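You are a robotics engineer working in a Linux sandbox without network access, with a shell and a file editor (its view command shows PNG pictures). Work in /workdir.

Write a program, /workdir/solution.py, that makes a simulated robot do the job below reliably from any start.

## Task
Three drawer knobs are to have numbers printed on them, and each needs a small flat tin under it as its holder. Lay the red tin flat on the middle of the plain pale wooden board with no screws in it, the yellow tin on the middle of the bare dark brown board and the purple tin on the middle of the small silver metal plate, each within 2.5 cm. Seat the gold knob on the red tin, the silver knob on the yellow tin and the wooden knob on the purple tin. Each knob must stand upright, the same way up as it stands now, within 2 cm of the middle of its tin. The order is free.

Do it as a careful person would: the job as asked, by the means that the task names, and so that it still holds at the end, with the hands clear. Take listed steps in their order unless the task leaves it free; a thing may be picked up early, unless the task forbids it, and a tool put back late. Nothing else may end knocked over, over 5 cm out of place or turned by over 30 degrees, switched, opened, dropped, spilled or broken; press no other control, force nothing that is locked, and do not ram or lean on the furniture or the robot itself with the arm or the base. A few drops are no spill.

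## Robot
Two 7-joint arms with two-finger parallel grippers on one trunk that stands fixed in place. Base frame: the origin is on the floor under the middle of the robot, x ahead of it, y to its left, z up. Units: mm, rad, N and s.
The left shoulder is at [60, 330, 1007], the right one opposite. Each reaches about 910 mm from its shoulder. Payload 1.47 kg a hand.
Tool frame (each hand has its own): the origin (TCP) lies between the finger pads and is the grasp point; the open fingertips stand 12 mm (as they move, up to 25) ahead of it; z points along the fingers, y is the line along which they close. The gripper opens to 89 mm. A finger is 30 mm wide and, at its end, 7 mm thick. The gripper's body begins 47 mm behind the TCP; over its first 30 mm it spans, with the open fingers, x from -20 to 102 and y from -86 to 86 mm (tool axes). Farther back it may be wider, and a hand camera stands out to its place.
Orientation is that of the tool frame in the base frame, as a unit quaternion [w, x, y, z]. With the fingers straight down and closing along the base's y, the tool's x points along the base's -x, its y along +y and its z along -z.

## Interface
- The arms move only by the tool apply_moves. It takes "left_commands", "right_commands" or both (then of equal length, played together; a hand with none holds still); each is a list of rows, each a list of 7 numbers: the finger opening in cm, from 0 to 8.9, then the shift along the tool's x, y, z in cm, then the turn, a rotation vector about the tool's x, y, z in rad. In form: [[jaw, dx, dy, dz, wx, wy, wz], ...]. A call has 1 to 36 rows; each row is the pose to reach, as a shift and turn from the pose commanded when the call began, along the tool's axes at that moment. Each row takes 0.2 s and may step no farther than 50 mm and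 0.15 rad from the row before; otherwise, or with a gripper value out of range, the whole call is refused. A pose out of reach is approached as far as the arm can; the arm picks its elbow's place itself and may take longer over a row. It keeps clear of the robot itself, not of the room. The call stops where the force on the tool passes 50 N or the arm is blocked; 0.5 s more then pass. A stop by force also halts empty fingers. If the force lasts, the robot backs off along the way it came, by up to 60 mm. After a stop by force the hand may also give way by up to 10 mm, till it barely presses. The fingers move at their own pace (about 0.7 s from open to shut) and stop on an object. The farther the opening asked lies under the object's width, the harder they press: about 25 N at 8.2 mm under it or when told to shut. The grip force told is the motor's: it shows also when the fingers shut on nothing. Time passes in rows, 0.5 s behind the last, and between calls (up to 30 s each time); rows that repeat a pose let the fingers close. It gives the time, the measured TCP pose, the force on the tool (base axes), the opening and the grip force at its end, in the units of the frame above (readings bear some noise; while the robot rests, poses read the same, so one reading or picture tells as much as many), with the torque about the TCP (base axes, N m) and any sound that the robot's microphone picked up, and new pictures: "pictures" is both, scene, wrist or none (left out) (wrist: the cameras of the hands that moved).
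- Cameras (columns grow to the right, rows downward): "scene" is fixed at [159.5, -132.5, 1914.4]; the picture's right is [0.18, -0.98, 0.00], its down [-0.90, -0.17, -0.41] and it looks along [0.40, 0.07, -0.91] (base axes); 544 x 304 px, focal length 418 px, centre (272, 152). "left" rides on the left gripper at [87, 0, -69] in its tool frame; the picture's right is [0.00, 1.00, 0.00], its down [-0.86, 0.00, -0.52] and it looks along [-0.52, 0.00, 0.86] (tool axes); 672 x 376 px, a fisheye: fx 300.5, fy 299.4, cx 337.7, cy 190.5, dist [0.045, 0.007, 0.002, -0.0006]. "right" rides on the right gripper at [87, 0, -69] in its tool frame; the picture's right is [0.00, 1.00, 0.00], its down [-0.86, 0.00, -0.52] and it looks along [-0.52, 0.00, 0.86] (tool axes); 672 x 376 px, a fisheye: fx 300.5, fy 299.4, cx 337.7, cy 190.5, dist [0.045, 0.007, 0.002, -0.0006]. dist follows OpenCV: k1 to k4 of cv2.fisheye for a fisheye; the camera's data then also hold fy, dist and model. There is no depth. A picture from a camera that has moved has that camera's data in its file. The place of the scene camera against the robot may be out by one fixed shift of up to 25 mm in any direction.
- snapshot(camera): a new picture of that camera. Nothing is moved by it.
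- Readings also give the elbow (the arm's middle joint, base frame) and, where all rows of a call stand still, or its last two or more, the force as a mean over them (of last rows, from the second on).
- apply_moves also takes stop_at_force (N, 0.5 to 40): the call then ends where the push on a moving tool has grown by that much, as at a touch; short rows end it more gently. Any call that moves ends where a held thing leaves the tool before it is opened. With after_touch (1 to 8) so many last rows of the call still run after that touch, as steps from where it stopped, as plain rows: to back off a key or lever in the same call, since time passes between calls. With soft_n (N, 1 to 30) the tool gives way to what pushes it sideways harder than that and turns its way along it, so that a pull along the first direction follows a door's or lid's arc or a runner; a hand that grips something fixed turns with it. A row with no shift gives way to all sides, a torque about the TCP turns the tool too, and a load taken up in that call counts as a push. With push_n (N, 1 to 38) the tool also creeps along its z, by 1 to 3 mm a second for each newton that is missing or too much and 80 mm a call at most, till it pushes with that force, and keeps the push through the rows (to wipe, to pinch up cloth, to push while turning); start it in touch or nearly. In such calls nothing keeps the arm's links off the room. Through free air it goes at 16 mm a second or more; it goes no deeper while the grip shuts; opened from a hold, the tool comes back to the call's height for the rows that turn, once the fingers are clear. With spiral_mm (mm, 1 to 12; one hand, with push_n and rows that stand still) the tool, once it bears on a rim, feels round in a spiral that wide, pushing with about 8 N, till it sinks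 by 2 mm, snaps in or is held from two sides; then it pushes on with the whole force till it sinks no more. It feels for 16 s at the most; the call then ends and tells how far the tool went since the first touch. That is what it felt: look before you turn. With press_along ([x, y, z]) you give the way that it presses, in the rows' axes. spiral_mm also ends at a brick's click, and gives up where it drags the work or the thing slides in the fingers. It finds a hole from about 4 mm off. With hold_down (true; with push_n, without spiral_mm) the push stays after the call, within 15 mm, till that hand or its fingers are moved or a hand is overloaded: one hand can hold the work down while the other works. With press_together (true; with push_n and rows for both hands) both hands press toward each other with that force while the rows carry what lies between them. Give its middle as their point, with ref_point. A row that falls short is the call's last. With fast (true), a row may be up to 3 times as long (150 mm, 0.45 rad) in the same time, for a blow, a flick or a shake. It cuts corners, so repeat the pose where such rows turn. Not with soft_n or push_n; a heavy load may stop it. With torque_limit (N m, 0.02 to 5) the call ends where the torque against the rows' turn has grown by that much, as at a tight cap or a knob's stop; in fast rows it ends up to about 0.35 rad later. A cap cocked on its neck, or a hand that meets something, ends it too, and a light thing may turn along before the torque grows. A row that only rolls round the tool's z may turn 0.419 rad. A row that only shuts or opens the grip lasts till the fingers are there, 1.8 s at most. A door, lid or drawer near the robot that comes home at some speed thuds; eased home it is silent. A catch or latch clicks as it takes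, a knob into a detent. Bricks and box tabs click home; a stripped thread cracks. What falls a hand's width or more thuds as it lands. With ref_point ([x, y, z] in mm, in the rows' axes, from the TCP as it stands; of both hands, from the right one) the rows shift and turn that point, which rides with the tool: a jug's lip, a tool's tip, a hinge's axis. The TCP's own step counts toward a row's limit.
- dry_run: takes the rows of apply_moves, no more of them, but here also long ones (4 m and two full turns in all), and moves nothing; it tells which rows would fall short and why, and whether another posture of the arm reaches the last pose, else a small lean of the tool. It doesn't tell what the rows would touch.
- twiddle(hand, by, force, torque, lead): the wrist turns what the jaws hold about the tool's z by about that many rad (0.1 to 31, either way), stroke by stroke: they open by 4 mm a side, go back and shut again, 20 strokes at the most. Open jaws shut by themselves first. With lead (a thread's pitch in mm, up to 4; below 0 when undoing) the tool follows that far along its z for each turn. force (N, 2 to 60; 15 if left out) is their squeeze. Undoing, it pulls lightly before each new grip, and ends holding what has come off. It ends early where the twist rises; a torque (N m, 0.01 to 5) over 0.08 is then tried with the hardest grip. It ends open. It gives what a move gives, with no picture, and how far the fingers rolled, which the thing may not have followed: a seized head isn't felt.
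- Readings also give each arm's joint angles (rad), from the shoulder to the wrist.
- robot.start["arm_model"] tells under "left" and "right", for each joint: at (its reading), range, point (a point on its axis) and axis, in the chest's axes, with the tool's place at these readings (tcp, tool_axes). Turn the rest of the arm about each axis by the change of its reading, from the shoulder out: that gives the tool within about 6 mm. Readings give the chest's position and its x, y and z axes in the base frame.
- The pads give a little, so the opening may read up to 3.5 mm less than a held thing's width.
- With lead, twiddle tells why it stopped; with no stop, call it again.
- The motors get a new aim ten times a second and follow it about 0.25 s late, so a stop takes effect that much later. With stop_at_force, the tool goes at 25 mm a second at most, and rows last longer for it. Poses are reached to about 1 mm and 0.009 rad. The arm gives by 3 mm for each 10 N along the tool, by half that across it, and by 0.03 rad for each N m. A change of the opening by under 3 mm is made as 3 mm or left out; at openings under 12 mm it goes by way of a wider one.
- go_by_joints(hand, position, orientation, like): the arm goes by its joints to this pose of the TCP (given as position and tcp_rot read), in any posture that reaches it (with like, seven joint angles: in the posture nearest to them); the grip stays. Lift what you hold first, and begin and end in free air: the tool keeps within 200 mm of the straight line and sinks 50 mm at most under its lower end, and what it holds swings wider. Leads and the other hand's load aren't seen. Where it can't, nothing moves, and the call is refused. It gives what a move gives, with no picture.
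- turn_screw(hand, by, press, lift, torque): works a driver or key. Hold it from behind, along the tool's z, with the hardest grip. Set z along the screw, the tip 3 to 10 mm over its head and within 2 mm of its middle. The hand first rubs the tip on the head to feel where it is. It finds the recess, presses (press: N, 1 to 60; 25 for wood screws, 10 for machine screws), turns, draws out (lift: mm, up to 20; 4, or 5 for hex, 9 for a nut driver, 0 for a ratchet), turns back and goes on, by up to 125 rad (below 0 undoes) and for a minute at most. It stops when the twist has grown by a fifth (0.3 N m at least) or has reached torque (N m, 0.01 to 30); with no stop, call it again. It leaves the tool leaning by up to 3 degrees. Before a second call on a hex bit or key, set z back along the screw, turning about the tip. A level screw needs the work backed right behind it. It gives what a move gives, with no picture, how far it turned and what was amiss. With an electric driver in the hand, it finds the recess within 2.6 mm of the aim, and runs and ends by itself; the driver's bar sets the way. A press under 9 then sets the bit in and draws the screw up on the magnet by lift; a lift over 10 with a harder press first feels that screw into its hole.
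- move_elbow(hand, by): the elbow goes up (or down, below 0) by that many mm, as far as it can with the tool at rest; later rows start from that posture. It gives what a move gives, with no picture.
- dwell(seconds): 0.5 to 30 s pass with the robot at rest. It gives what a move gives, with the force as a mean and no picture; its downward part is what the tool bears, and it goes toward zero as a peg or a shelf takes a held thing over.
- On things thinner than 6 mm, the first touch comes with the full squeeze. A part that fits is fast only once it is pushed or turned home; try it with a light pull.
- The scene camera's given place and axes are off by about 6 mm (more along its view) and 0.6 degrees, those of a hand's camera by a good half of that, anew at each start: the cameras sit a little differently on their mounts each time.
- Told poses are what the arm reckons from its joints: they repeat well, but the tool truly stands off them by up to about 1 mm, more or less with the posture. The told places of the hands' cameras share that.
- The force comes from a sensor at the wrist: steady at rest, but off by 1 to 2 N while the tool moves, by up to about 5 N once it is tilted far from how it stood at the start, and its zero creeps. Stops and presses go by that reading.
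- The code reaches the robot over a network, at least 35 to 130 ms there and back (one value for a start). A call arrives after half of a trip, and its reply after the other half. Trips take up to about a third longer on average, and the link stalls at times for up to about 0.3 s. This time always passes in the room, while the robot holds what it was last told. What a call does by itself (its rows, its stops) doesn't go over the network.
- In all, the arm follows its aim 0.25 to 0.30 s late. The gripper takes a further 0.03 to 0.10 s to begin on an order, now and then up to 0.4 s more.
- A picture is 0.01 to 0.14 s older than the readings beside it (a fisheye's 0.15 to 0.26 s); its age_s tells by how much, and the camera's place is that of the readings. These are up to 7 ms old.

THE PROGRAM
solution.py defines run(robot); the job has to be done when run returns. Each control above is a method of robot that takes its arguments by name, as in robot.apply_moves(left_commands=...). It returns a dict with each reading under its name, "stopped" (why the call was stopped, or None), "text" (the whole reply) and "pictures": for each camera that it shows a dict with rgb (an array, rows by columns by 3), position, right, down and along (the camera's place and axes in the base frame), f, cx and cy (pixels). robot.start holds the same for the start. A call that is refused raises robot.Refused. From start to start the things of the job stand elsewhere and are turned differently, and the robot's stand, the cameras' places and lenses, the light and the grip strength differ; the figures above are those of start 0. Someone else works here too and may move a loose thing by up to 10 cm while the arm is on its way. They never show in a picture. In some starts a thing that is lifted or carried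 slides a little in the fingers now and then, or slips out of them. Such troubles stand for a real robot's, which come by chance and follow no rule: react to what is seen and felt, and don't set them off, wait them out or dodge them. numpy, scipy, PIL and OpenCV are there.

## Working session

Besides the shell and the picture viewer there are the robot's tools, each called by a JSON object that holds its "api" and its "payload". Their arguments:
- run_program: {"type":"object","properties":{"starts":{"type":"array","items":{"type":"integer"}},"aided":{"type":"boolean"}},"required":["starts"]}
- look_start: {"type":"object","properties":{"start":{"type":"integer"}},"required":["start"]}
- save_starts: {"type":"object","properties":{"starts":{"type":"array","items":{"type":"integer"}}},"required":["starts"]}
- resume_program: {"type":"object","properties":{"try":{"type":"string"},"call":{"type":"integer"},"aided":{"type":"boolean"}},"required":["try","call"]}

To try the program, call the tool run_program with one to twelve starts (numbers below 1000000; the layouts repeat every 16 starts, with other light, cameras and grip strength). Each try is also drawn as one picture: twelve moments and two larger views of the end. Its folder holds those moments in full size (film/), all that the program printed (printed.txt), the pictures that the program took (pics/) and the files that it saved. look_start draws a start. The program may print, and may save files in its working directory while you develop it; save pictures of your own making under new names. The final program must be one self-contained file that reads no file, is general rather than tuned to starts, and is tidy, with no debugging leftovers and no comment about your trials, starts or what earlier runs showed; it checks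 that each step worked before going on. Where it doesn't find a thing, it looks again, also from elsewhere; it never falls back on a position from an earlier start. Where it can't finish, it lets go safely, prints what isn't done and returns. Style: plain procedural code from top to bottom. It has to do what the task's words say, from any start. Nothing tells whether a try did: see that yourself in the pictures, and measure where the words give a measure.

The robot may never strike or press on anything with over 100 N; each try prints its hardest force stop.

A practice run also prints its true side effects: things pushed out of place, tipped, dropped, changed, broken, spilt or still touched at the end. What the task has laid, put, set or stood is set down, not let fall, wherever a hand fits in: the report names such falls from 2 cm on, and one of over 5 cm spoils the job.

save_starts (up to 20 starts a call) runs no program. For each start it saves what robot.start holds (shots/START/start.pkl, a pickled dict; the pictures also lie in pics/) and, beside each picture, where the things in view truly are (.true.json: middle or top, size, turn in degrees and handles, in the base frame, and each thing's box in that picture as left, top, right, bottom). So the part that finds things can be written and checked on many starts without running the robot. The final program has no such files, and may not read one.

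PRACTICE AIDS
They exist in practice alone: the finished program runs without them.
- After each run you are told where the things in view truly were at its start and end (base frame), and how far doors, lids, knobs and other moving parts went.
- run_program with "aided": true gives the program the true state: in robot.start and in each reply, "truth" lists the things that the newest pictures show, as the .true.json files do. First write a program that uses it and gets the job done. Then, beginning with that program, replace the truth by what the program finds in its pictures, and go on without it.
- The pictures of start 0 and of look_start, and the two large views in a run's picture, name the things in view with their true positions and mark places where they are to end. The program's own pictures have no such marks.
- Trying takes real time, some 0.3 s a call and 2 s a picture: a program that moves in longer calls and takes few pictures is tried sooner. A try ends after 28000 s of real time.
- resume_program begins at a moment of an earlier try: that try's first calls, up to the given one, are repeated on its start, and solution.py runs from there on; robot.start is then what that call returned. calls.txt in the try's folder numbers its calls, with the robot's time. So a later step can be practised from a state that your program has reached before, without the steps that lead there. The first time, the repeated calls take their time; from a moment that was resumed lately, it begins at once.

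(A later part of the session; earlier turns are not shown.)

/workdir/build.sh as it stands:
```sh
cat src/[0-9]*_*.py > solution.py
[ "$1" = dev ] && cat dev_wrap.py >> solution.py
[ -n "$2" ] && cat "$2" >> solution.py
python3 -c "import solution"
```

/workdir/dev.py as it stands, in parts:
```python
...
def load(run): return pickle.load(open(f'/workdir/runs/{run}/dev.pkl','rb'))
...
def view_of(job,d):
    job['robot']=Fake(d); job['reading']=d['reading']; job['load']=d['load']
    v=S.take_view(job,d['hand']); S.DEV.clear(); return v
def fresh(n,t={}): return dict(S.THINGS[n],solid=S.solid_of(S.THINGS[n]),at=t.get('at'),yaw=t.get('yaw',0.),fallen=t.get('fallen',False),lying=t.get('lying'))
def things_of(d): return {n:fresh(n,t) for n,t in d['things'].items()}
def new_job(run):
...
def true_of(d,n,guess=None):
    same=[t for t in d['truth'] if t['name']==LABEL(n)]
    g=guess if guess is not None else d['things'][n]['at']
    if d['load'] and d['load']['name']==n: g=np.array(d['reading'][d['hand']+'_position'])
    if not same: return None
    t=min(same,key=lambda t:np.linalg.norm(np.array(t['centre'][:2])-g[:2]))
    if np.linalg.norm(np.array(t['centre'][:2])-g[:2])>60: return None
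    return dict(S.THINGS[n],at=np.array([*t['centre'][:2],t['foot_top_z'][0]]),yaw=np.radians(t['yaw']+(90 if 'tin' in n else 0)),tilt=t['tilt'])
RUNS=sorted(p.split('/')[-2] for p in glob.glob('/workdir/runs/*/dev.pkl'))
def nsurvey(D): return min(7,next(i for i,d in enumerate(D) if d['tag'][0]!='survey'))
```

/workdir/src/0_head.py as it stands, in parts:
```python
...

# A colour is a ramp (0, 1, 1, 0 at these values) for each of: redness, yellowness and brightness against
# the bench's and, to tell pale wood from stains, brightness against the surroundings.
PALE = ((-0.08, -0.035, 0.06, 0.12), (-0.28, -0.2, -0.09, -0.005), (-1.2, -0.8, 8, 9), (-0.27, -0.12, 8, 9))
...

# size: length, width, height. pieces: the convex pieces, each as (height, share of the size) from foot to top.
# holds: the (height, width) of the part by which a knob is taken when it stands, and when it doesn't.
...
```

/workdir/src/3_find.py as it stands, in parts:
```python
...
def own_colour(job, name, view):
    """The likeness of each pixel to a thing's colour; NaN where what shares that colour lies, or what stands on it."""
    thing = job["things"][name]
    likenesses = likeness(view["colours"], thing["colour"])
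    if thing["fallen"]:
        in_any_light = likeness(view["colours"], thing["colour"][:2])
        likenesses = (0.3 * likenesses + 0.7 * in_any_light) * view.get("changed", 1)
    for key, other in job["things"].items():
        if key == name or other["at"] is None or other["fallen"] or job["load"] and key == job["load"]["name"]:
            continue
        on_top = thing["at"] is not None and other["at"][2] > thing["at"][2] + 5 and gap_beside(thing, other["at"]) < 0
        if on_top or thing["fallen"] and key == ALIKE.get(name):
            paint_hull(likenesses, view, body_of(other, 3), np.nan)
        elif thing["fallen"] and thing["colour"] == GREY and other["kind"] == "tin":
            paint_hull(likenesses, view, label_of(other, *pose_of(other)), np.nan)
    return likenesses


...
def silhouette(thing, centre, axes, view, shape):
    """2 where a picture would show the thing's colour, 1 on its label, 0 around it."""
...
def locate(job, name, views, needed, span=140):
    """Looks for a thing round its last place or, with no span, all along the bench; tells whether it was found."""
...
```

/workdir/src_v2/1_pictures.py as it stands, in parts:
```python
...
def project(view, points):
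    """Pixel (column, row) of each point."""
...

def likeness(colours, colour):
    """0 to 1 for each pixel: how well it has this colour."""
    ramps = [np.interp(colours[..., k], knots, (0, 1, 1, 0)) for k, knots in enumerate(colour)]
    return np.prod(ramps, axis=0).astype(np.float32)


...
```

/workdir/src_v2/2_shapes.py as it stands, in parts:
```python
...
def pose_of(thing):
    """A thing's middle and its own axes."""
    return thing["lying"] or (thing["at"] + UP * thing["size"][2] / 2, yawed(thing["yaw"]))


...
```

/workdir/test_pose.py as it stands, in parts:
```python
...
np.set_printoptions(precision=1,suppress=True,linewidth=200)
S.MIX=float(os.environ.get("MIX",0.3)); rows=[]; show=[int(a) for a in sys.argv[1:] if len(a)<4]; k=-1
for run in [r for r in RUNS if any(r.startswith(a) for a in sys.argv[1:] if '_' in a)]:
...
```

{"api": "run_program", "payload": {"starts": [64,69,71,74], "aided": true}}

```text
start 64: the program ran to its end; ended at 502 s after 250 calls; force stops 0; side effects: none; picture: runs/014_start64/film.png
truly, at the start (base frame, mm): seed tin middle [510.0, 80.0, 887.0], turned 0.0 degrees; trim board middle [643.0, 40.0, 895.0], turned 0.0 degrees; spare drawer knob middle [670.0, 134.0, 894.0], turned -10.0 degrees; seed tin middle [612.0, -248.0, 887.0], turned 89.0 degrees; walnut board middle [676.0, -434.0, 892.0], turned -114.0 degrees; spare drawer knob middle [677.0, -178.0, 894.0], turned -53.0 degrees; seed tin middle [636.0, 376.0, 887.0], turned 104.0 degrees; aluminum plate middle [609.0, 271.0, 886.0], turned 61.0 degrees; knob middle [543.0, 168.0, 893.0], turned 99.0 degrees; cordless drill chuck middle [768.0, -146.0, 1107.0], turned to 0.0 degrees (shut 0.0, open 360.0)
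truly, at the end (base frame, mm): seed tin middle [640.0, 40.0, 917.0], turned 33.0 degrees; trim board middle [643.0, 40.0, 895.0], turned 0.0 degrees; spare drawer knob middle [641.0, 39.0, 938.0], turned 16.0 degrees; seed tin middle [673.0, -433.0, 912.0], turned -10.0 degrees; walnut board middle [676.0, -434.0, 892.0], turned -114.0 degrees; spare drawer knob middle [673.0, -433.0, 933.0], turned -48.0 degrees; seed tin middle [607.0, 268.0, 899.0], turned 79.0 degrees; aluminum plate middle [609.0, 271.0, 886.0], turned 61.0 degrees; knob middle [611.0, 266.0, 919.0], turned -30.0 degrees; deck screw middle [600.0, -670.0, 981.0], slid to 0.0 (shut 0.0, open 27.0)
truly, parts that move: cordless drill chuck turns from 0 (shut) to 360 (open) degrees: 0 at the start, 0 to 0 on the way, 0 at the end; deck screw slides from 0 (shut) to 27 (open) mm: 0 at the start, 0 to 0 on the way, 0 at the end; cordless drill direction switch turns from -28 (shut) to 28 (open) degrees: -28 at the start, -28 to -28 on the way, -28 at the end; cordless drill trigger slides from 0 (shut) to 8 (open) mm: -0 at the start, -0 to -0 on the way, -0 at the end; lawn mower safety bail turns from 0 (shut) to 28 (open) degrees: -0 at the start, -0 to -0 on the way, -0 at the end

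start 69: the program ran to its end; ended at 470 s after 224 calls; force stops 0; side effects: none; picture: runs/014_start69/film.png
truly, at the start (base frame, mm): seed tin middle [465.0, 105.0, 887.0], turned 76.0 degrees; trim board middle [593.0, -10.0, 895.0], turned 0.0 degrees; spare drawer knob middle [611.0, -101.0, 894.0], turned 114.0 degrees; seed tin middle [484.0, -413.0, 887.0], turned -75.0 degrees; walnut board middle [606.0, -429.0, 892.0], turned -82.0 degrees; spare drawer knob middle [451.0, -189.0, 894.0], turned -122.0 degrees; seed tin middle [669.0, 283.0, 887.0], turned -15.0 degrees; aluminum plate middle [600.0, 170.0, 886.0], turned 0.0 degrees; knob middle [576.0, 105.0, 893.0], turned 0.0 degrees; cordless drill chuck middle [718.0, -196.0, 1107.0], turned to 0.0 degrees (shut 0.0, open 360.0); wipes tub cap middle [780.0, 50.0, 1103.0], turned -80.0 degrees; wood block middle [725.0, 150.0, 925.0], turned -85.0 degrees; paper towel roll middle [760.0, -85.0, 1015.0], turned 0.0 degrees
truly, at the end (base frame, mm): seed tin middle [587.0, -11.0, 917.0], turned 57.0 degrees; trim board middle [593.0, -10.0, 895.0], turned 0.0 degrees; spare drawer knob middle [587.0, -11.0, 938.0], turned 149.0 degrees; seed tin middle [606.0, -428.0, 912.0], turned -86.0 degrees; walnut board middle [606.0, -429.0, 892.0], turned -82.0 degrees; spare drawer knob middle [607.0, -428.0, 933.0], turned -112.0 degrees; seed tin middle [600.0, 171.0, 899.0], turned -46.0 degrees; aluminum plate middle [600.0, 170.0, 886.0], turned 0.0 degrees; knob middle [600.0, 172.0, 919.0], turned 133.0 degrees; cordless drill chuck middle [718.0, -196.0, 1107.0], turned to 0.0 degrees (shut 0.0, open 360.0); deck screw middle [550.0, -720.0, 981.0], slid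 to 0.0 (shut 0.0, open 27.0)
truly, parts that move: cordless drill chuck turns from 0 (shut) to 360 (open) degrees: 0 at the start, 0 to 0 on the way, 0 at the end; deck screw slides from 0 (shut) to 27 (open) mm: 0 at the start, 0 to 0 on the way, 0 at the end; cordless drill trigger slides from 0 (shut) to 8 (open) mm: -0 at the start, -0 to -0 on the way, -0 at the end; cordless drill direction switch turns from -28 (shut) to 28 (open) degrees: -28 at the start, -28 to -28 on the way, -28 at the end

start 71: the program ran to its end; ended at 669 s after 342 calls; force stops 0; side effects: none; picture: runs/014_start71/film.png
truly, at the start (base frame, mm): seed tin middle [460.0, 30.0, 887.0], turned 0.0 degrees; trim board middle [593.0, -10.0, 895.0], turned 0.0 degrees; spare drawer knob middle [616.0, -119.0, 894.0], turned 9.0 degrees; seed tin middle [600.0, -371.0, 887.0], turned 138.0 degrees; walnut board middle [610.0, -260.0, 892.0], turned 0.0 degrees; spare drawer knob middle [457.0, -326.0, 894.0], turned 6.0 degrees; seed tin middle [602.0, 330.0, 887.0], turned 105.0 degrees; aluminum plate middle [557.0, 177.0, 886.0], turned 61.0 degrees; knob middle [589.0, 90.0, 893.0], turned -176.0 degrees; cordless drill chuck middle [718.0, -196.0, 1107.0], turned to 0.0 degrees (shut 0.0, open 360.0); paper towel roll middle [760.0, -85.0, 1015.0], turned 0.0 degrees; wipes tub cap middle [780.0, 50.0, 1103.0], turned -80.0 degrees; wood block middle [725.0, 150.0, 925.0], turned -85.0 degrees
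truly, at the end (base frame, mm): seed tin middle [585.0, -11.0, 917.0], turned 16.0 degrees; trim board middle [593.0, -10.0, 895.0], turned 0.0 degrees; spare drawer knob middle [584.0, -11.0, 938.0], turned 26.0 degrees; seed tin middle [607.0, -260.0, 912.0], turned -172.0 degrees; walnut board middle [610.0, -260.0, 892.0], turned 0.0 degrees; spare drawer knob middle [608.0, -261.0, 933.0], turned 10.0 degrees; seed tin middle [558.0, 178.0, 899.0], turned -167.0 degrees; aluminum plate middle [557.0, 177.0, 886.0], turned 61.0 degrees; knob middle [660.0, 279.0, 893.0], turned 62.0 degrees; cordless drill chuck middle [718.0, -196.0, 1107.0], turned to 0.0 degrees (shut 0.0, open 360.0); deck screw middle [550.0, -720.0, 981.0], slid to 0.0 (shut 0.0, open 27.0)
truly, parts that move: cordless drill chuck turns from 0 (shut) to 360 (open) degrees: 0 at the start, 0 to 0 on the way, 0 at the end; deck screw slides from 0 (shut) to 27 (open) mm: 0 at the start, 0 to 0 on the way, 0 at the end; cordless drill direction switch turns from -28 (shut) to 28 (open) degrees: -28 at the start, -28 to -28 on the way, -28 at the end; cordless drill trigger slides from 0 (shut) to 8 (open) mm: -0 at the start, -0 to -0 on the way, -0 at the end; lawn mower safety bail turns from 0 (shut) to 28 (open) degrees: -0 at the start, -0 to -0 on the way, -0 at the end
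Not done: the wooden knob is not on the middle of the purple tin.

start 74: the program ran to its end; ended at 538 s after 260 calls; force stops 0; side effects: my spare drawer knob tipped; my spare drawer knob on the floor; picture: runs/014_start74/film.png
truly, at the start (base frame, mm): seed tin middle [460.0, -20.0, 887.0], turned 0.0 degrees; trim board middle [593.0, -60.0, 895.0], turned 0.0 degrees; spare drawer knob middle [548.0, -172.0, 894.0], turned -8.0 degrees; seed tin middle [502.0, -448.0, 887.0], turned 164.0 degrees; walnut board middle [648.0, -389.0, 892.0], turned 94.0 degrees; spare drawer knob middle [476.0, -348.0, 894.0], turned -159.0 degrees; seed tin middle [643.0, 259.0, 887.0], turned -121.0 degrees; aluminum plate middle [631.0, 86.0, 886.0], turned 95.0 degrees; knob middle [479.0, 103.0, 893.0], turned -83.0 degrees; wipes tub cap middle [780.0, 0.0, 1103.0], turned -80.0 degrees; cordless drill chuck middle [718.0, -246.0, 1107.0], turned to 0.0 degrees (shut 0.0, open 360.0); wood block middle [725.0, 100.0, 925.0], turned -85.0 degrees; wipes tub middle [780.0, 0.0, 975.0], turned -80.0 degrees
truly, at the end (base frame, mm): seed tin middle [592.0, -60.0, 917.0], turned -35.0 degrees; trim board middle [594.0, -60.0, 895.0], turned 0.0 degrees; spare drawer knob middle [593.0, -60.0, 938.0], turned -8.0 degrees; seed tin middle [649.0, -389.0, 912.0], turned 24.0 degrees; walnut board middle [648.0, -389.0, 892.0], turned 94.0 degrees; seed tin middle [641.0, 84.0, 899.0], turned -60.0 degrees; aluminum plate middle [631.0, 86.0, 886.0], turned 95.0 degrees; knob middle [642.0, 85.0, 919.0], turned -75.0 degrees; cordless drill chuck middle [718.0, -246.0, 1107.0], turned to 0.0 degrees (shut 0.0, open 360.0); lid middle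 [770.0, 430.0, 1090.0], turned -90.0 degrees
truly, parts that move: cordless drill chuck turns from 0 (shut) to 360 (open) degrees: 0 at the start, 0 to 0 on the way, 0 at the end; lawn mower safety bail turns from 0 (shut) to 28 (open) degrees: -0 at the start, -0 to -0 on the way, -0 at the end; cordless drill direction switch turns from -28 (shut) to 28 (open) degrees: -28 at the start, -28 to -28 on the way, -28 at the end; deck screw slides from 0 (shut) to 27 (open) mm: 0 at the start, 0 to 0 on the way, 0 at the end; cordless drill trigger slides from 0 (shut) to 8 (open) mm: -0 at the start, -0 to -0 on the way, -0 at the end
Not done: the silver knob is not on the middle of the yellow tin.
```

```bash
cd /workdir && for r in runs/014_*; do echo "== $r"; grep -v "^   set True\|^plan" $r/log.txt | cut -c1-230; echo; done
```

```text
== runs/014_start64
survey q [0.86, 0.94, 0.93, 0.6, 0.83, 0.77, 0.9, 0.82, 0.61] []
VICTIMS ['purple tin', 'wooden knob', 'wooden knob']
   UNTANGLE [-2.389, -0.087, 2.211, 2.108, 0.143, 0.461, -0.101]
DROPPED purple tin [611. 278. 892.] 12 [100.  60.]
survey q [0.8, 0.92, 0.73, 0.87, 0.86, 0.77, 0.89, 0.82, 0.63] ['purple tin']
   POSE purple tin True q 0.84 [610. 302. 899.] tilt 0
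   true [610.0, 303.0, 899.0] tilt 0
   UNTANGLE [2.393, -0.314, -2.208, 1.703, -0.141, 1.171, 2.162]
DROPPED wooden knob [598. 252. 906.] 15 [ 82. -40.]
   UNTANGLE [-2.606, -0.496, 2.21, 1.51, 0.979, 1.733, 0.977]
survey q [0.82, 0.92, 0.88, 0.83, 0.82, 0.82, 0.86, 0.66, 0.63] ['wooden knob']
   POSE wooden knob True q 0.46 [644. 215. 898.] tilt 126
   true [646.0, 214.0, 893.0] tilt 69
   TURN left 63 [144. -25. 102.  55.] [575. 440. 880.]
   POSE wooden knob False q 0.34
   true [558.0, 449.0, 893.0] tilt 69
   FAILED wooden knob ('around', 'wooden knob') None [88.8, 88.8]
   LOCATE ('survey', None) wooden knob True q 0.38 need 0.35 moved 0 None [555. 445. 880.]
survey q [0.81, 0.91, 0.9, 0.82, 0.81, 0.8, 0.85, 0.68, 0.38] ['wooden knob']
   POSE wooden knob True q 0.41 [554. 448. 894.] tilt 87
   true [558.0, 449.0, 893.0] tilt 69
   TURN left 4 [-10. -15. -74.  55.] [575. 480. 880.]
   POSE wooden knob True q 0.66 [574. 480. 894.] tilt 10
   true [577.0, 480.0, 893.0] tilt 0
   SHORT left ('survey', None) [ 649.   14. 1205.] [ 0. 30.] [1.73 8.82 0.8  0.   0.  ] None [3.063, -0.808, -1.566, 0.929, -1.354, 1.682, 0.881]
survey q [0.82, 0.93, 0.89, 0.79, 0.8, 0.75, 0.85, 0.67, 0.71] []

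== runs/014_start69
survey q [0.76, 0.96, 0.94, 0.77, 0.67, 0.79, 0.79, 0.69, 0.76] []
VICTIMS ['purple tin', 'silver knob', 'wooden knob']
NO DROP purple tin 589
   SHORT left ('drop', 'silver knob') [ 499. -300.  923.] [-189.  -40.] [-31.13  74.87   9.4    0.63   0.98] None [0.883, 1.147, -0.248, 0.379, 0.499, 1.705, -1.855]
DROPPED silver knob [ 523. -303.  880.] 26 [-189.  -40.]
survey q [0.73, 0.94, 0.87, 0.73, 0.65, 0.83, 0.72, 0.69, 0.75] ['silver knob']
   POSE silver knob True q 0.90 [ 490. -214.  896.] tilt 4
   true [488.0, -215.0, 894.0] tilt 0
DROPPED wooden knob [592. 150. 906.] 14 [-124.  -40.]
   LOCATE ('survey', None) silver knob True q 0.49 need 0.35 moved 3 [ 607. -428.  919.] [ 604. -430.  919.]
survey q [0.73, 0.94, 0.81, 0.72, 0.62, 0.59, 0.73, 0.49, 0.75] ['wooden knob']
   POSE wooden knob True q 0.67 [622. 169. 919.] tilt 73
   true [622.0, 169.0, 919.0] tilt 69
   TURN left 8 [-165.  -15. -126.  -35.] [520. 280. 880.]
   POSE wooden knob True q 0.46 [525. 268. 895.] tilt 93
   true [527.0, 271.0, 893.0] tilt 70
   TURN left 4 [ 36. -15.  84.  55.] [520. 280. 880.]
   UNTANGLE [2.541, -0.162, -2.377, 1.766, -0.108, 1.398, 0.084]
   POSE wooden knob True q 0.70 [520. 280. 895.] tilt 16
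   true [520.0, 283.0, 893.0] tilt 0
   LOCATE ('survey', None) silver knob True q 0.50 need 0.35 moved 1 [ 604. -430.  919.] [ 604. -430.  919.]
survey q [0.74, 0.94, 0.88, 0.74, 0.61, 0.79, 0.75, 0.5, 0.74] []

== runs/014_start71
survey q [0.81, 0.95, 0.96, 0.58, 0.86, 0.73, 0.94, 0.77, 0.76] []
VICTIMS ['yellow tin', 'wooden knob', 'wooden knob']
DROPPED yellow tin [ 605. -304.  905.] 25 [-87.  60.]
survey q [0.75, 0.87, 0.95, 0.9, 0.86, 0.74, 0.92, 0.79, 0.79] ['yellow tin']
   POSE yellow tin True q 0.90 [ 604. -306.  936.] tilt 90
   true [605.0, -307.0, 936.0] tilt 90
   TURN right 15 [ 96. -35.  70.  55.] [ 497. -489.  880.]
   POSE yellow tin True q 0.92 [ 495. -491.  888.] tilt 1
   true [495.0, -491.0, 887.0] tilt 0
   SHORT left ('place', 'metal plate') [501. 196. 941.] [-17.  15.] [ 4.481e+01  6.232e+01 -5.310e+00  2.500e-01 -1.000e-02] stopped in row 5 (left hand): the held thing left the tool; the commanded pose is now the measured one [0
   FAILED purple tin ('place', 'metal plate') stopped in row 5 (left hand): the held thing left the tool; the commanded pose is now the measured one [0.0, 82.0]
survey q [0.74, 0.93, 0.96, 0.89, 0.89, 0.86, 0.94, 0.76, 0.75] ['purple tin']
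   POSE purple tin True q 0.83 [588. 308. 887.] tilt 0
   true [589.0, 309.0, 887.0] tilt 0
   SHORT left ('place', 'metal plate') [517. 220. 940.] [-47.   8.] [35.45 47.27 -5.9   0.52 -0.  ] stopped in row 5 (left hand): the held thing left the tool; the commanded pose is now the measured one [0.241, 0.03, -0.122, 2.143
   FAILED purple tin ('place', 'metal plate') stopped in row 5 (left hand): the held thing left the tool; the commanded pose is now the measured one [0.0, 88.8]
survey q [0.74, 0.93, 0.96, 0.88, 0.89, 0.83, 0.94, 0.77, 0.76] ['purple tin']
   POSE purple tin True q 0.83 [577. 293. 887.] tilt 0
   true [577.0, 293.0, 887.0] tilt 0
   FAILED purple tin ('pick', 'purple tin') stopped in row 4 (left hand): the held thing left the tool; the commanded pose is now the measured one [12.8, 88.8]
survey q [0.74, 0.93, 0.95, 0.88, 0.88, 0.85, 0.94, 0.76, 0.75] ['purple tin']
   POSE purple tin True q 0.81 [578. 293. 887.] tilt 0
   true [579.0, 294.0, 887.0] tilt 0
DROPPED wooden knob [563. 159. 906.] 13 [-109.  -40.]
survey q [0.76, 0.93, 0.91, 0.84, 0.82, 0.75, 0.82, 0.69, 0.75] ['wooden knob']
   UNTANGLE [-1.829, -0.735, 2.22, 1.192, 0.62, 1.306, -0.297]
   POSE wooden knob False q 0.16
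   true [660.0, 279.0, 893.0] tilt 69
   FAILED wooden knob ('around', 'wooden knob') None [88.8, 88.8]
   UNTANGLE [-1.866, -0.363, 2.262, 1.203, 0.031, 1.23, 0.508]
   UNTANGLE [1.859, 0.902, -2.756, 2.021, 0.564, 1.775, -0.841]
   LOCATE ('survey', None) wooden knob False q 0.34 need 0.35 moved 0 None None
survey q [0.75, 0.93, 0.92, 0.84, 0.81, 0.77, 0.84, 0.71, 0.34] ['wooden knob']
   LOCATE ('survey', None) wooden knob False q 0.28 need 0.35 moved 0 None None
survey q [0.75, 0.93, 0.89, 0.81, 0.86, 0.78, 0.84, 0.7, 0.28] ['wooden knob']
   LOCATE ('survey', None) wooden knob False q 0.22 need 0.35 moved 0 None None
survey q [0.76, 0.91, 0.91, 0.79, 0.76, 0.74, 0.84, 0.7, 0.22] ['wooden knob']
   LOCATE ('survey', None) wooden knob False q 0.29 need 0.35 moved 0 None None
survey q [0.75, 0.93, 0.92, 0.84, 0.81, 0.74, 0.84, 0.71, 0.29] ['wooden knob']

== runs/014_start74
survey q [0.85, 0.94, 0.94, 0.55, 0.8, 0.78, 0.9, 0.84, 0.68] []
VICTIMS ['purple tin', 'wooden knob', 'silver knob']
DROPPED purple tin [633. 116. 892.] 28 [115. -40.]
survey q [0.79, 0.92, 0.66, 0.87, 0.86, 0.78, 0.95, 0.87, 0.71] ['purple tin']
   POSE purple tin True q 0.86 [642.  85. 900.] tilt 3
   true [641.0, 84.0, 899.0] tilt 0
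DROPPED silver knob [ 623. -382.  919.] 14 [100. -40.]
   UNTANGLE [-2.14, 1.056, 2.679, 2.023, -0.611, 1.813, 0.468]
survey q [0.79, 0.93, 0.89, 0.82, 0.88, 0.82, 0.85, 0.87, 0.69] ['silver knob']
   POSE silver knob False q -0.01
   true [593.0, -60.0, 938.0] tilt 0
   FAILED silver knob ('around', 'silver knob') None [88.8, 88.8]
   LOCATE ('survey', None) silver knob False q 0.25 need 0.35 moved 0 None None
survey q [0.8, 0.92, 0.89, 0.76, 0.84, 0.81, 0.83, 0.25, 0.69] ['silver knob']
DROPPED wooden knob [598.  92. 906.] 9 [-114.  -40.]
   LOCATE ('survey', None) silver knob False q 0.18 need 0.35 moved 0 None None
survey q [0.8, 0.92, 0.89, 0.84, 0.87, 0.82, 0.85, 0.18, 0.69] ['silver knob', 'wooden knob']
   SHORT right ('around', 'wooden knob') [ 576.   83. 1004.] [158.  -8.] [-13.75 -17.05  -6.43  -0.92   0.29] None [3.061, -1.096, -1.59, 1.14, -1.025, 1.637, -0.728]
   SHORT right ('around', 'wooden knob') [ 585.   63. 1004.] [-112.   -8.] [-67.65  -0.45  -2.83   1.65   0.12] None [3.058, -1.037, -1.569, 1.26, -1.044, 1.726, 1.534]
   POSE wooden knob False q 0.22
   true [534.0, 204.0, 893.0] tilt 69
   FAILED wooden knob ('around', 'wooden knob') None [88.8, 88.8]
   LOCATE ('survey', None) silver knob False q 0.29 need 0.35 moved 0 None None
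   LOCATE ('survey', None) wooden knob True q 0.40 need 0.35 moved 0 None [535. 206. 880.]
survey q [0.8, 0.93, 0.9, 0.84, 0.89, 0.82, 0.8, 0.29, 0.4] ['silver knob', 'wooden knob']
   POSE wooden knob True q 0.61 [534. 206. 893.] tilt 65
   true [534.0, 204.0, 893.0] tilt 69
   TURN right 5 [  4.  35. -45. -30.] [505. 120. 880.]
   POSE wooden knob True q 0.75 [506. 120. 893.] tilt 0
   true [506.0, 119.0, 893.0] tilt 0
   LOCATE ('survey', None) silver knob False q 0.18 need 0.35 moved 0 None None
survey q [0.79, 0.92, 0.88, 0.81, 0.88, 0.78, 0.84, 0.18, 0.77] ['silver knob']
```

```bash
cd /workdir && python3 - <<'EOF'
from dev import *
np.set_printoptions(precision=2,suppress=True,linewidth=200)
J={'left':[],'right':[]}
for run in RUNS:
    if run[:3] in('008','009','011'):
        for d in load(run): J[d['hand']].append(d['reading'][d['hand']+'_joint angles'])
for h in J: print(h,np.min(J[h],0),np.max(J[h],0))
EOF
sed -i 's/S.MIX=float(os.environ.get("MIX",0.3)); //' test_pose.py; sed -i 's/v=S.take_view(job,d\[.hand.\]); S.DEV.clear()/v=S.take_view(job,d["hand"]); S.DEV.clear()/' dev.py; sh build.sh dev; python3 test_pose.py 014_start64 014_start69 1 2 3 6 7
```

```text
left [-2.58 -1.6  -2.27  0.93 -1.31  0.39 -1.75] [3.03 1.05 2.41 2.76 0.88 2.05 2.62]
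right [-2.5  -1.02 -1.15  0.98 -1.18  0.39 -2.18] [0.6  1.19 2.7  2.7  0.94 1.82 2.36]
0 014_start64 purple tin err [-0.4 -0.8  0.1] tilt 0 true 0 q 0.84  1.1s
1 014_start64 wooden knob err [-1.  -0.2  4.7] tilt 119 true 69 q 0.50  0.4s
2 014_start64 wooden knob err [17. -9.  0.] tilt 0 true 69 q 0.34  0.4s
3 014_start64 wooden knob err [-4.5 -1.   1.4] tilt 87 true 69 q 0.41  0.4s
4 014_start64 wooden knob err [-3.  -0.5  1.2] tilt 10 true 0 q 0.66  0.4s
5 014_start69 silver knob err [1.6 1.2 1.6] tilt 4 true 0 q 0.90  0.6s
6 014_start69 wooden knob err [-0.3  0.3  0.4] tilt 80 true 69 q 0.67  0.8s
7 014_start69 wooden knob err [-2.  -3.   2.1] tilt 93 true 70 q 0.46  0.5s
8 014_start69 wooden knob err [-1.  -1.   0.5] tilt 3 true 0 q 0.70  0.4s
```

View /workdir/v/t.png

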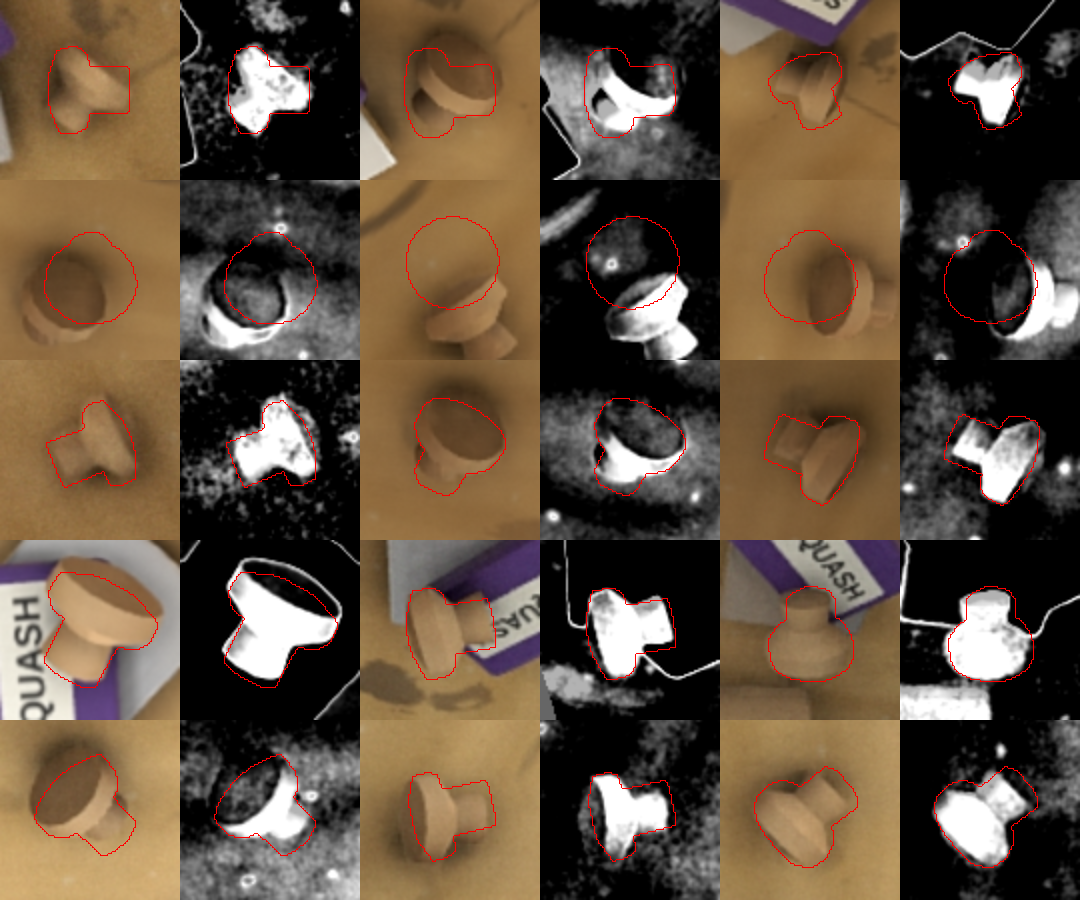

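```bash
cd /workdir && cat > v/st.py <<'EOF'
import sys; sys.path.insert(0,'/workdir')
from dev import *
rows=[]
for run,want in (('014_start64',(1,2,3)),('014_start69',(2,)),('014_start74',(3,)),('010_start49',(5,))):
    D=load(run); job=new_job(run); [view_of(job,d) for d in D[:7]]
    A=[d for d in D if d['tag'][0]=='around']
    for k in want:
        r=[]
        for d in A[3*k:3*k+3]:
            v=view_of(job,d); t=[t for t in d['truth'] if t['name']=='knob']
            if not t: r+= [np.zeros((120,120,3),np.uint8)]*3; continue
            u,w=S.project(v,t[0]['centre']).astype(int).clip(0,[671,375]); c=np.nan_to_num(v['colours'])
            g=lambda a:cv2.cvtColor((np.clip(a,0,1)*255).astype(np.uint8),cv2.COLOR_GRAY2RGB)
            for im in (v['rgb'],g(S.likeness(c,S.PALE[:2])),g((c[...,0]-c[...,1])/0.2)):
                r.append(cv2.copyMakeBorder(im,60,60,60,60,0)[w:w+120,u:u+120])
        rows.append(np.hstack(r))
cv2.imwrite('/workdir/v/t.png',cv2.resize(np.vstack(rows),None,fx=1.3,fy=1.3)[:,:,::-1])
EOF
python3 v/st.py
```

```text
(no output)
```

View /workdir/v/t.png

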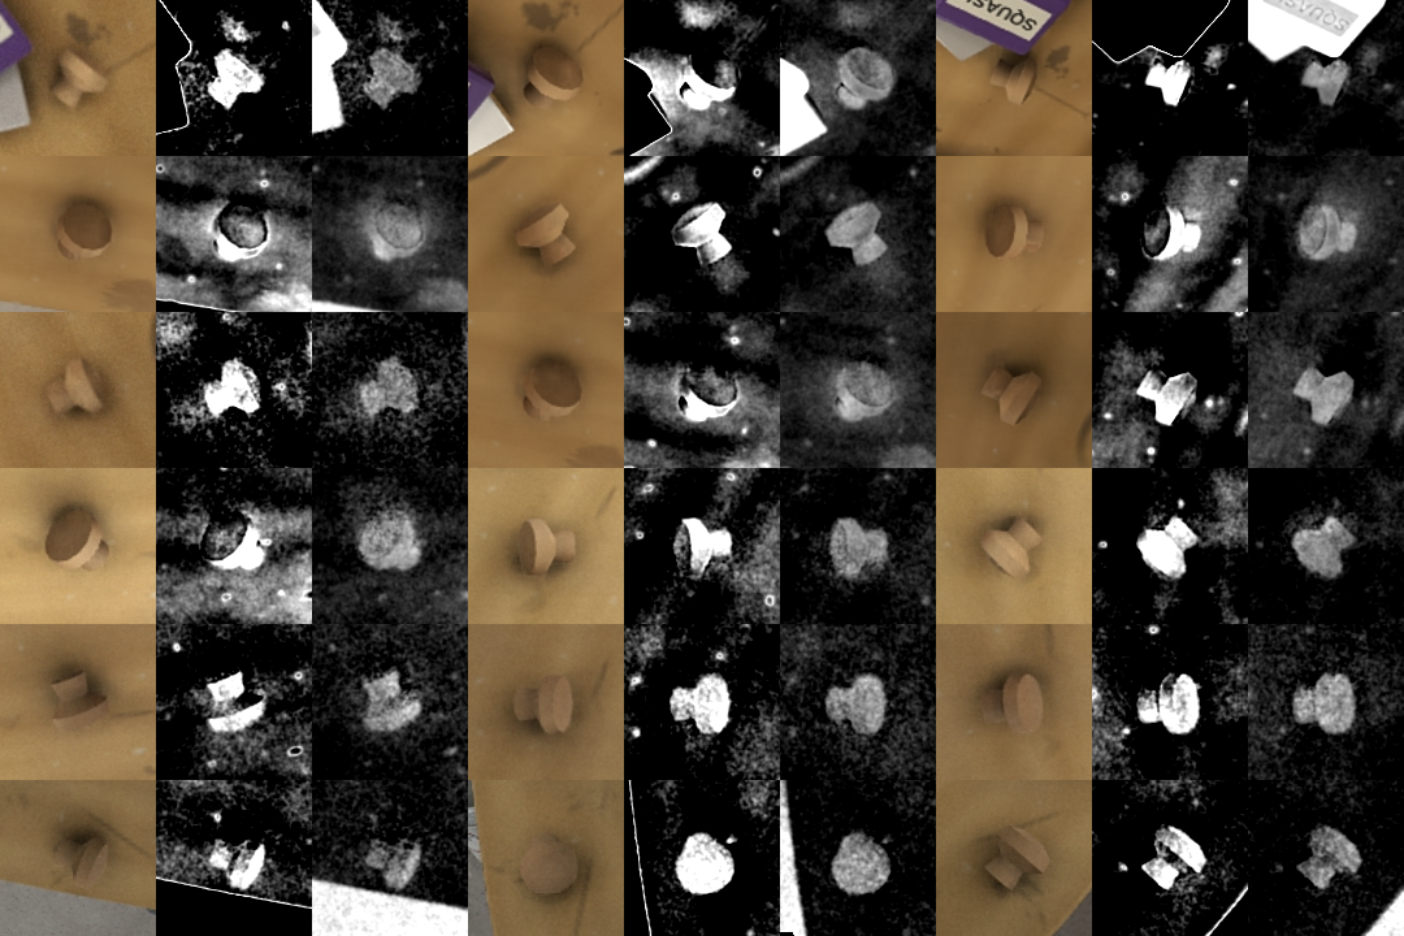

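```bash
cd /workdir && cat > v/st2.py <<'EOF'
import sys; sys.path.insert(0,'/workdir')
from dev import *
import multiprocessing as mp
np.set_printoptions(precision=3,suppress=True,linewidth=200)
def one(run):
    cv2.setNumThreads(1)
    D=load(run); job=new_job(run); R=[]
    for i,d in enumerate(D[:32]):
        if not(i<7 or d['tag'][1] in('wooden knob','pale board')): continue
        v=view_of(job,d); c=v['colours']
        for n in ('wooden knob','pale board'):
            t=true_of(d,n,D[nsurvey(D)]['things'][n]['at'])
            if t is None or t['tilt']>5 or t['at'][2]>885 or np.linalg.norm(t['at']-v['position'])>460: continue
            th=fresh(n,t); m=S.silhouette(th,*S.pose_of(th),v,c.shape[:2])==2
            ins=cv2.erode(m.astype(np.uint8),np.ones((5,5)))>0; out=(cv2.dilate(m.astype(np.uint8),np.ones((25,25)))>0)&~(cv2.dilate(m.astype(np.uint8),np.ones((9,9)))>0)
            a,b=c[ins],c[out]; a=a[np.isfinite(a[:,0])]; b=b[np.isfinite(b[:,0])]; b=b[abs(b[:,0]-b[:,1])<0.15]
            if len(a)>80 and len(b)>80: R.append((n,d['tag'][0]=='survey',np.median(a[:,0]-a[:,1]),np.median(b[:,0]-b[:,1]),np.median(a[:,0]),np.median(a[:,1]),np.median(b[:,1]),np.std(b[:,0]-b[:,1])))
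    return R
R=sum(mp.Pool().map(one,[r for r in RUNS if r[:3] in('008','009','011','012','014')]),[])
for n in ('wooden knob','pale board'):
    for s in (True,False):
        a=np.array([r[2:] for r in R if r[:2]==(n,s)]); print(n,s,len(a),'cols: pink in, pink out, red in, yel in, yel out, noise'); print(np.percentile(a,[1,10,50,90,99],axis=0))
EOF
python3 v/st2.py
```

```text
wooden knob True 24 cols: pink in, pink out, red in, yel in, yel out, noise
[[ 0.068 -0.015 -0.014 -0.121 -0.033  0.012]
 [ 0.094  0.002 -0.011 -0.118 -0.023  0.015]
 [ 0.103  0.017 -0.005 -0.107 -0.003  0.021]
 [ 0.117  0.027  0.005 -0.093  0.016  0.031]
 [ 0.121  0.032  0.011 -0.07   0.038  0.035]]
wooden knob False 62 cols: pink in, pink out, red in, yel in, yel out, noise
[[ 0.071 -0.019 -0.027 -0.125 -0.059  0.012]
 [ 0.08  -0.012 -0.022 -0.114 -0.031  0.015]
 [ 0.102  0.014  0.001 -0.102 -0.008  0.023]
 [ 0.117  0.032  0.016 -0.08   0.029  0.04 ]
 [ 0.125  0.06   0.04  -0.059  0.062  0.045]]
pale board True 59 cols: pink in, pink out, red in, yel in, yel out, noise
[[ 0.088 -0.012 -0.001 -0.117 -0.021  0.02 ]
 [ 0.091  0.001  0.003 -0.11  -0.011  0.024]
 [ 0.114  0.015  0.011 -0.101  0.004  0.032]
 [ 0.125  0.03   0.028 -0.087  0.016  0.039]
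 [ 0.141  0.037  0.043 -0.078  0.033  0.044]]
pale board False 84 cols: pink in, pink out, red in, yel in, yel out, noise
[[ 0.079 -0.009 -0.008 -0.138 -0.047  0.017]
 [ 0.099  0.007  0.004 -0.123 -0.03   0.021]
 [ 0.118  0.022  0.025 -0.099 -0.006  0.028]
 [ 0.142  0.041  0.047 -0.082  0.013  0.037]
 [ 0.152  0.053  0.066 -0.049  0.03   0.05 ]]
```

```bash
cd /workdir && sh build.sh dev && (time python3 test_find.py 009 011 > v/f0.txt) 2>&1 | grep real; cat v/f0.txt | cut -c1-420; python3 - <<'EOF'
def sub(path, a, b):
    s=open(path).read(); assert s.count(a)==1,(path,a,s.count(a)); open(path,'w').write(s.replace(a,b))
f='src/0_head.py'
s=open(f).read(); a=s.index('# A colour is a ramp'); b=s.index('# size: length')
open(f,'w').write(s[:a]+'''# A colour is a set of ramps (0, 1, 1, 0 at these values) over a pixel's channels: redness, yellowness and brightness
# against the bench's, and brightness against the surroundings, which tells pale wood from stains.
HUES = {"red": (1, 0, 0, 0), "yellow": (0, 1, 0, 0), "pink": (1, -1, 0, 0)}
LIGHTS = {"bright": (0, 0, 1, 0), "contrast": (0, 0, 0, 1)}
PALE = dict(red=(-0.08, -0.035, 0.12, 0.2), pink=(0.025, 0.09, 0.18, 0.25), bright=(-1.2, -0.8, 8, 9), contrast=(-0.27, -0.12, 8, 9))
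BROWN = dict(red=(-0.14, -0.08, 0.08, 0.16), yellow=(-0.48, -0.38, -0.23, -0.08), bright=(-9, -8, -0.3, 0.0))
GREY = dict(red=(-0.42, -0.32, -0.19, -0.04), yellow=(-0.68, -0.56, -0.34, -0.1), bright=(-1.0, -0.65, 8, 9))
RED = dict(red=(0.15, 0.5, 8, 9), yellow=(-0.75, -0.6, -0.1, 0.1))
YELLOW = dict(red=(-0.16, -0.09, 0.2, 0.3), yellow=(0.08, 0.5, 8, 9), bright=(-1.0, -0.6, 8, 9))
GOLD = dict(red=(-0.16, -0.09, 0.25, 0.35), yellow=(0.05, 0.35, 8, 9))
PURPLE = dict(red=(-0.22, -0.08, 0.3, 0.45), yellow=(-9, -8, -0.75, -0.45))

'''+s[b:])
sub('src/1_pictures.py','''def likeness(colours, colour):
    """0 to 1 for each pixel: how well it has this colour."""
    ramps = [np.interp(colours[..., k], knots, (0, 1, 1, 0)) for k, knots in enumerate(colour)]
    return np.prod(ramps, axis=0).astype(np.float32)
''','''def likeness(colours, colour, channels):
    """0 to 1 for each pixel: how well it has this colour in these channels."""
    ramps = [np.interp(colours @ np.float32(mix), colour[key], (0, 1, 1, 0)) for key, mix in channels.items() if key in colour]
    return np.prod(ramps, axis=0).astype(np.float32)
''')
sub('src/3_find.py','''    likenesses = likeness(view["colours"], thing["colour"])
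    if thing["fallen"]:
        in_any_light = likeness(view["colours"], thing["colour"][:2])
        likenesses = (0.3 * likenesses + 0.7 * in_any_light) * view.get("changed", 1)
''','''    hue, light = (likeness(view["colours"], thing["colour"], channels) for channels in (HUES, LIGHTS))
    likenesses = hue * (0.7 + 0.3 * light) * view.get("changed", 1) if thing["fallen"] else hue * light
''')
EOF
sh build.sh dev && python3 test_find.py 009 011 > v/f1.txt; cat v/f1.txt | cut -c1-420
```

```text
real	1m1.182s
009_start43 8 place pale board e13 y1 q0.85
009_start42 0 first red tin e2 y5 q0.54
011_start59 0 first wooden knob e6 y0 q0.54
011_start36 0 first metal plate e7 y1 q0.72
011_start59 8 place pale board e6 y1 q0.74
009_start35 0 first red tin e2 y0 q0.63
009_start47 -1 last wooden knob e2 y0 q0.63
011_start45 -1 last silver knob e4 y0 q0.63
011_start36 0 first wooden knob e2 y0 q0.63
009_start33 -1 last silver knob e3 y0 q0.63
009_start42 0 first yellow tin e1 y4 q0.77
009_start36 0 first wooden knob e3 y0 q0.64
009_start35 21 check silver knob e1 y0 q0.65
009_start43 21 check silver knob e2 y0 q0.65
first pale board e1.9/4.3 y1 q0.76; dark board e2.0/3.6 y1 q0.93; metal late e1.4/7.2 y1 q0.72; red ti tin e1.5/3.8 y5 q0.54; yellow tin e2.2/3.2 y4 q0.72; purple tin e1.3/4.9 y3 q0.69; gold kknob e1.5/4.1 y0 q0.87; silverknob e2.5/3.6 y0 q0.77; woodenknob e2.4/5.7 y0 q0.54
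pick red ti tin e1.2/2.2 y2 q0.90; yellow tin e1.1/1.8 y2 q0.82; purple tin e1.1/2.7 y2 q0.82; gold kknob e1.1/2.2 y0 q0.92; silverknob e1.1/3.0 y0 q0.93; woodenknob e2.5/3.6 y0 q0.68
place pale board e1.9/13.3 y1 q0.74; dark board e1.3/3.1 y2 q0.97; metal late e1.7/4.1 y2 q0.94; red ti tin e1.6/2.2 y1 q0.92; yellow tin e1.2/2.2 y1 q0.92; purple tin e1.4/2.1 y1 q0.87
check red ti tin e1.3/2.1 y1 q0.87; yellow tin e1.2/2.5 y1 q0.87; purple tin e1.1/2.0 y1 q0.84; gold kknob e1.4/2.5 y0 q0.91; silverknob e1.5/2.7 y0 q0.65; woodenknob e1.7/2.1 y0 q0.77
last pale board e2.1/4.8 y1 q0.73; dark board e2.0/4.2 y1 q0.90; metal late e1.8/4.6 y2 q0.69; red ti tin e1.6/4.5 y2 q0.74; yellow tin e2.1/3.5 y2 q0.76; purple tin e1.8/3.6 y2 q0.69; gold kknob e1.7/3.7 y0 q0.80; silverknob e2.1/3.5 y0 q0.63; woodenknob e2.1/4.6 y0 q0.63
009_start43 8 place pale board e20 y1 q0.86
009_start42 0 first red tin e2 y5 q0.54
011_start36 0 first metal plate e7 y1 q0.72
009_start44 0 first wooden knob e1 y0 q0.59
011_start59 8 place pale board e6 y1 q0.80
009_start35 0 first red tin e2 y0 q0.63
009_start47 -1 last wooden knob e2 y0 q0.63
011_start45 -1 last silver knob e4 y0 q0.63
009_start35 22 pick wooden knob e0 y0 q0.63
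009_start33 -1 last silver knob e3 y0 q0.63
009_start42 0 first yellow tin e1 y4 q0.77
009_start35 21 check silver knob e1 y0 q0.65
009_start43 21 check silver knob e2 y0 q0.65
009_start36 29 check silver knob e1 y0 q0.65
first pale board e2.2/4.3 y1 q0.81; dark board e2.0/3.6 y1 q0.93; metal late e1.4/7.2 y1 q0.72; red ti tin e1.5/3.8 y5 q0.54; yellow tin e2.2/3.2 y4 q0.72; purple tin e1.3/4.9 y3 q0.69; gold kknob e1.5/4.1 y0 q0.87; silverknob e2.5/3.6 y0 q0.77; woodenknob e1.5/5.6 y0 q0.59
pick red ti tin e1.2/2.2 y2 q0.90; yellow tin e1.1/1.8 y2 q0.82; purple tin e1.1/2.7 y2 q0.82; gold kknob e1.1/2.2 y0 q0.92; silverknob e1.1/3.0 y0 q0.93; woodenknob e1.5/2.7 y0 q0.63
place pale board e2.0/19.7 y1 q0.80; dark board e1.3/3.1 y2 q0.97; metal late e1.7/4.1 y2 q0.94; red ti tin e1.6/2.2 y1 q0.92; yellow tin e1.2/2.2 y1 q0.92; purple tin e1.4/2.1 y1 q0.87
check red ti tin e1.3/2.1 y1 q0.87; yellow tin e1.2/2.5 y1 q0.87; purple tin e1.1/2.0 y1 q0.84; gold kknob e1.4/2.5 y0 q0.91; silverknob e1.5/2.7 y0 q0.65; woodenknob e1.6/2.1 y0 q0.72
last pale board e2.4/4.8 y1 q0.82; dark board e2.0/4.2 y1 q0.90; metal late e1.8/4.6 y2 q0.69; red ti tin e1.6/3.6 y2 q0.74; yellow tin e2.1/3.5 y2 q0.76; purple tin e1.8/3.6 y2 q0.69; gold kknob e1.6/3.7 y0 q0.80; silverknob e2.1/3.5 y0 q0.63; woodenknob e2.1/4.1 y0 q0.63
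```

```bash
cd /workdir && cat > v/pb.py <<'EOF'
import sys; sys.path.insert(0,'/workdir')
from dev import *
rows=[]
for run in ('009_start43','014_start71','012_start66'):
    D=load(run); job=new_job(run); [view_of(job,d) for d in D[:7]]
    d=[d for d in D if d['tag']==('place','pale board')][-1]; v=view_of(job,d); job['things']=things_of(d); n='pale board'
    t=fresh(n,true_of(d,n)); l=S.own_colour(job,n,v); S.locate(job,n,[v],.55); th=job['things'][n]; print(run,th['at']-t['at'],d['things'][n]['at']-t['at'])
    r=[]
    for im in (v['rgb'].copy(),cv2.cvtColor((np.nan_to_num(l,nan=.4)*255).astype(np.uint8),cv2.COLOR_GRAY2RGB)):
        for x,col in ((t,(0,255,0)),(th,(255,0,0))):
            m=(S.silhouette(x,*S.pose_of(x),v,l.shape)==2).astype(np.uint8); cv2.drawContours(im,cv2.findContours(m,cv2.RETR_LIST,1)[0],-1,col,1)
        r.append(im)
    rows.append(np.hstack(r))
cv2.imwrite('/workdir/v/t.png',np.vstack(rows)[:,:,::-1])
EOF
python3 v/pb.py
```

```text
009_start43 [-16.01612613  11.48387387   0.        ] [-2.51612613  0.48387387  0.        ]
014_start71 [-5.09062138 -1.38418183  0.        ] [-2.09062138 -1.38418183  0.        ]
012_start66 [-8.  0.  0.] [-4.  0.  0.]
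```

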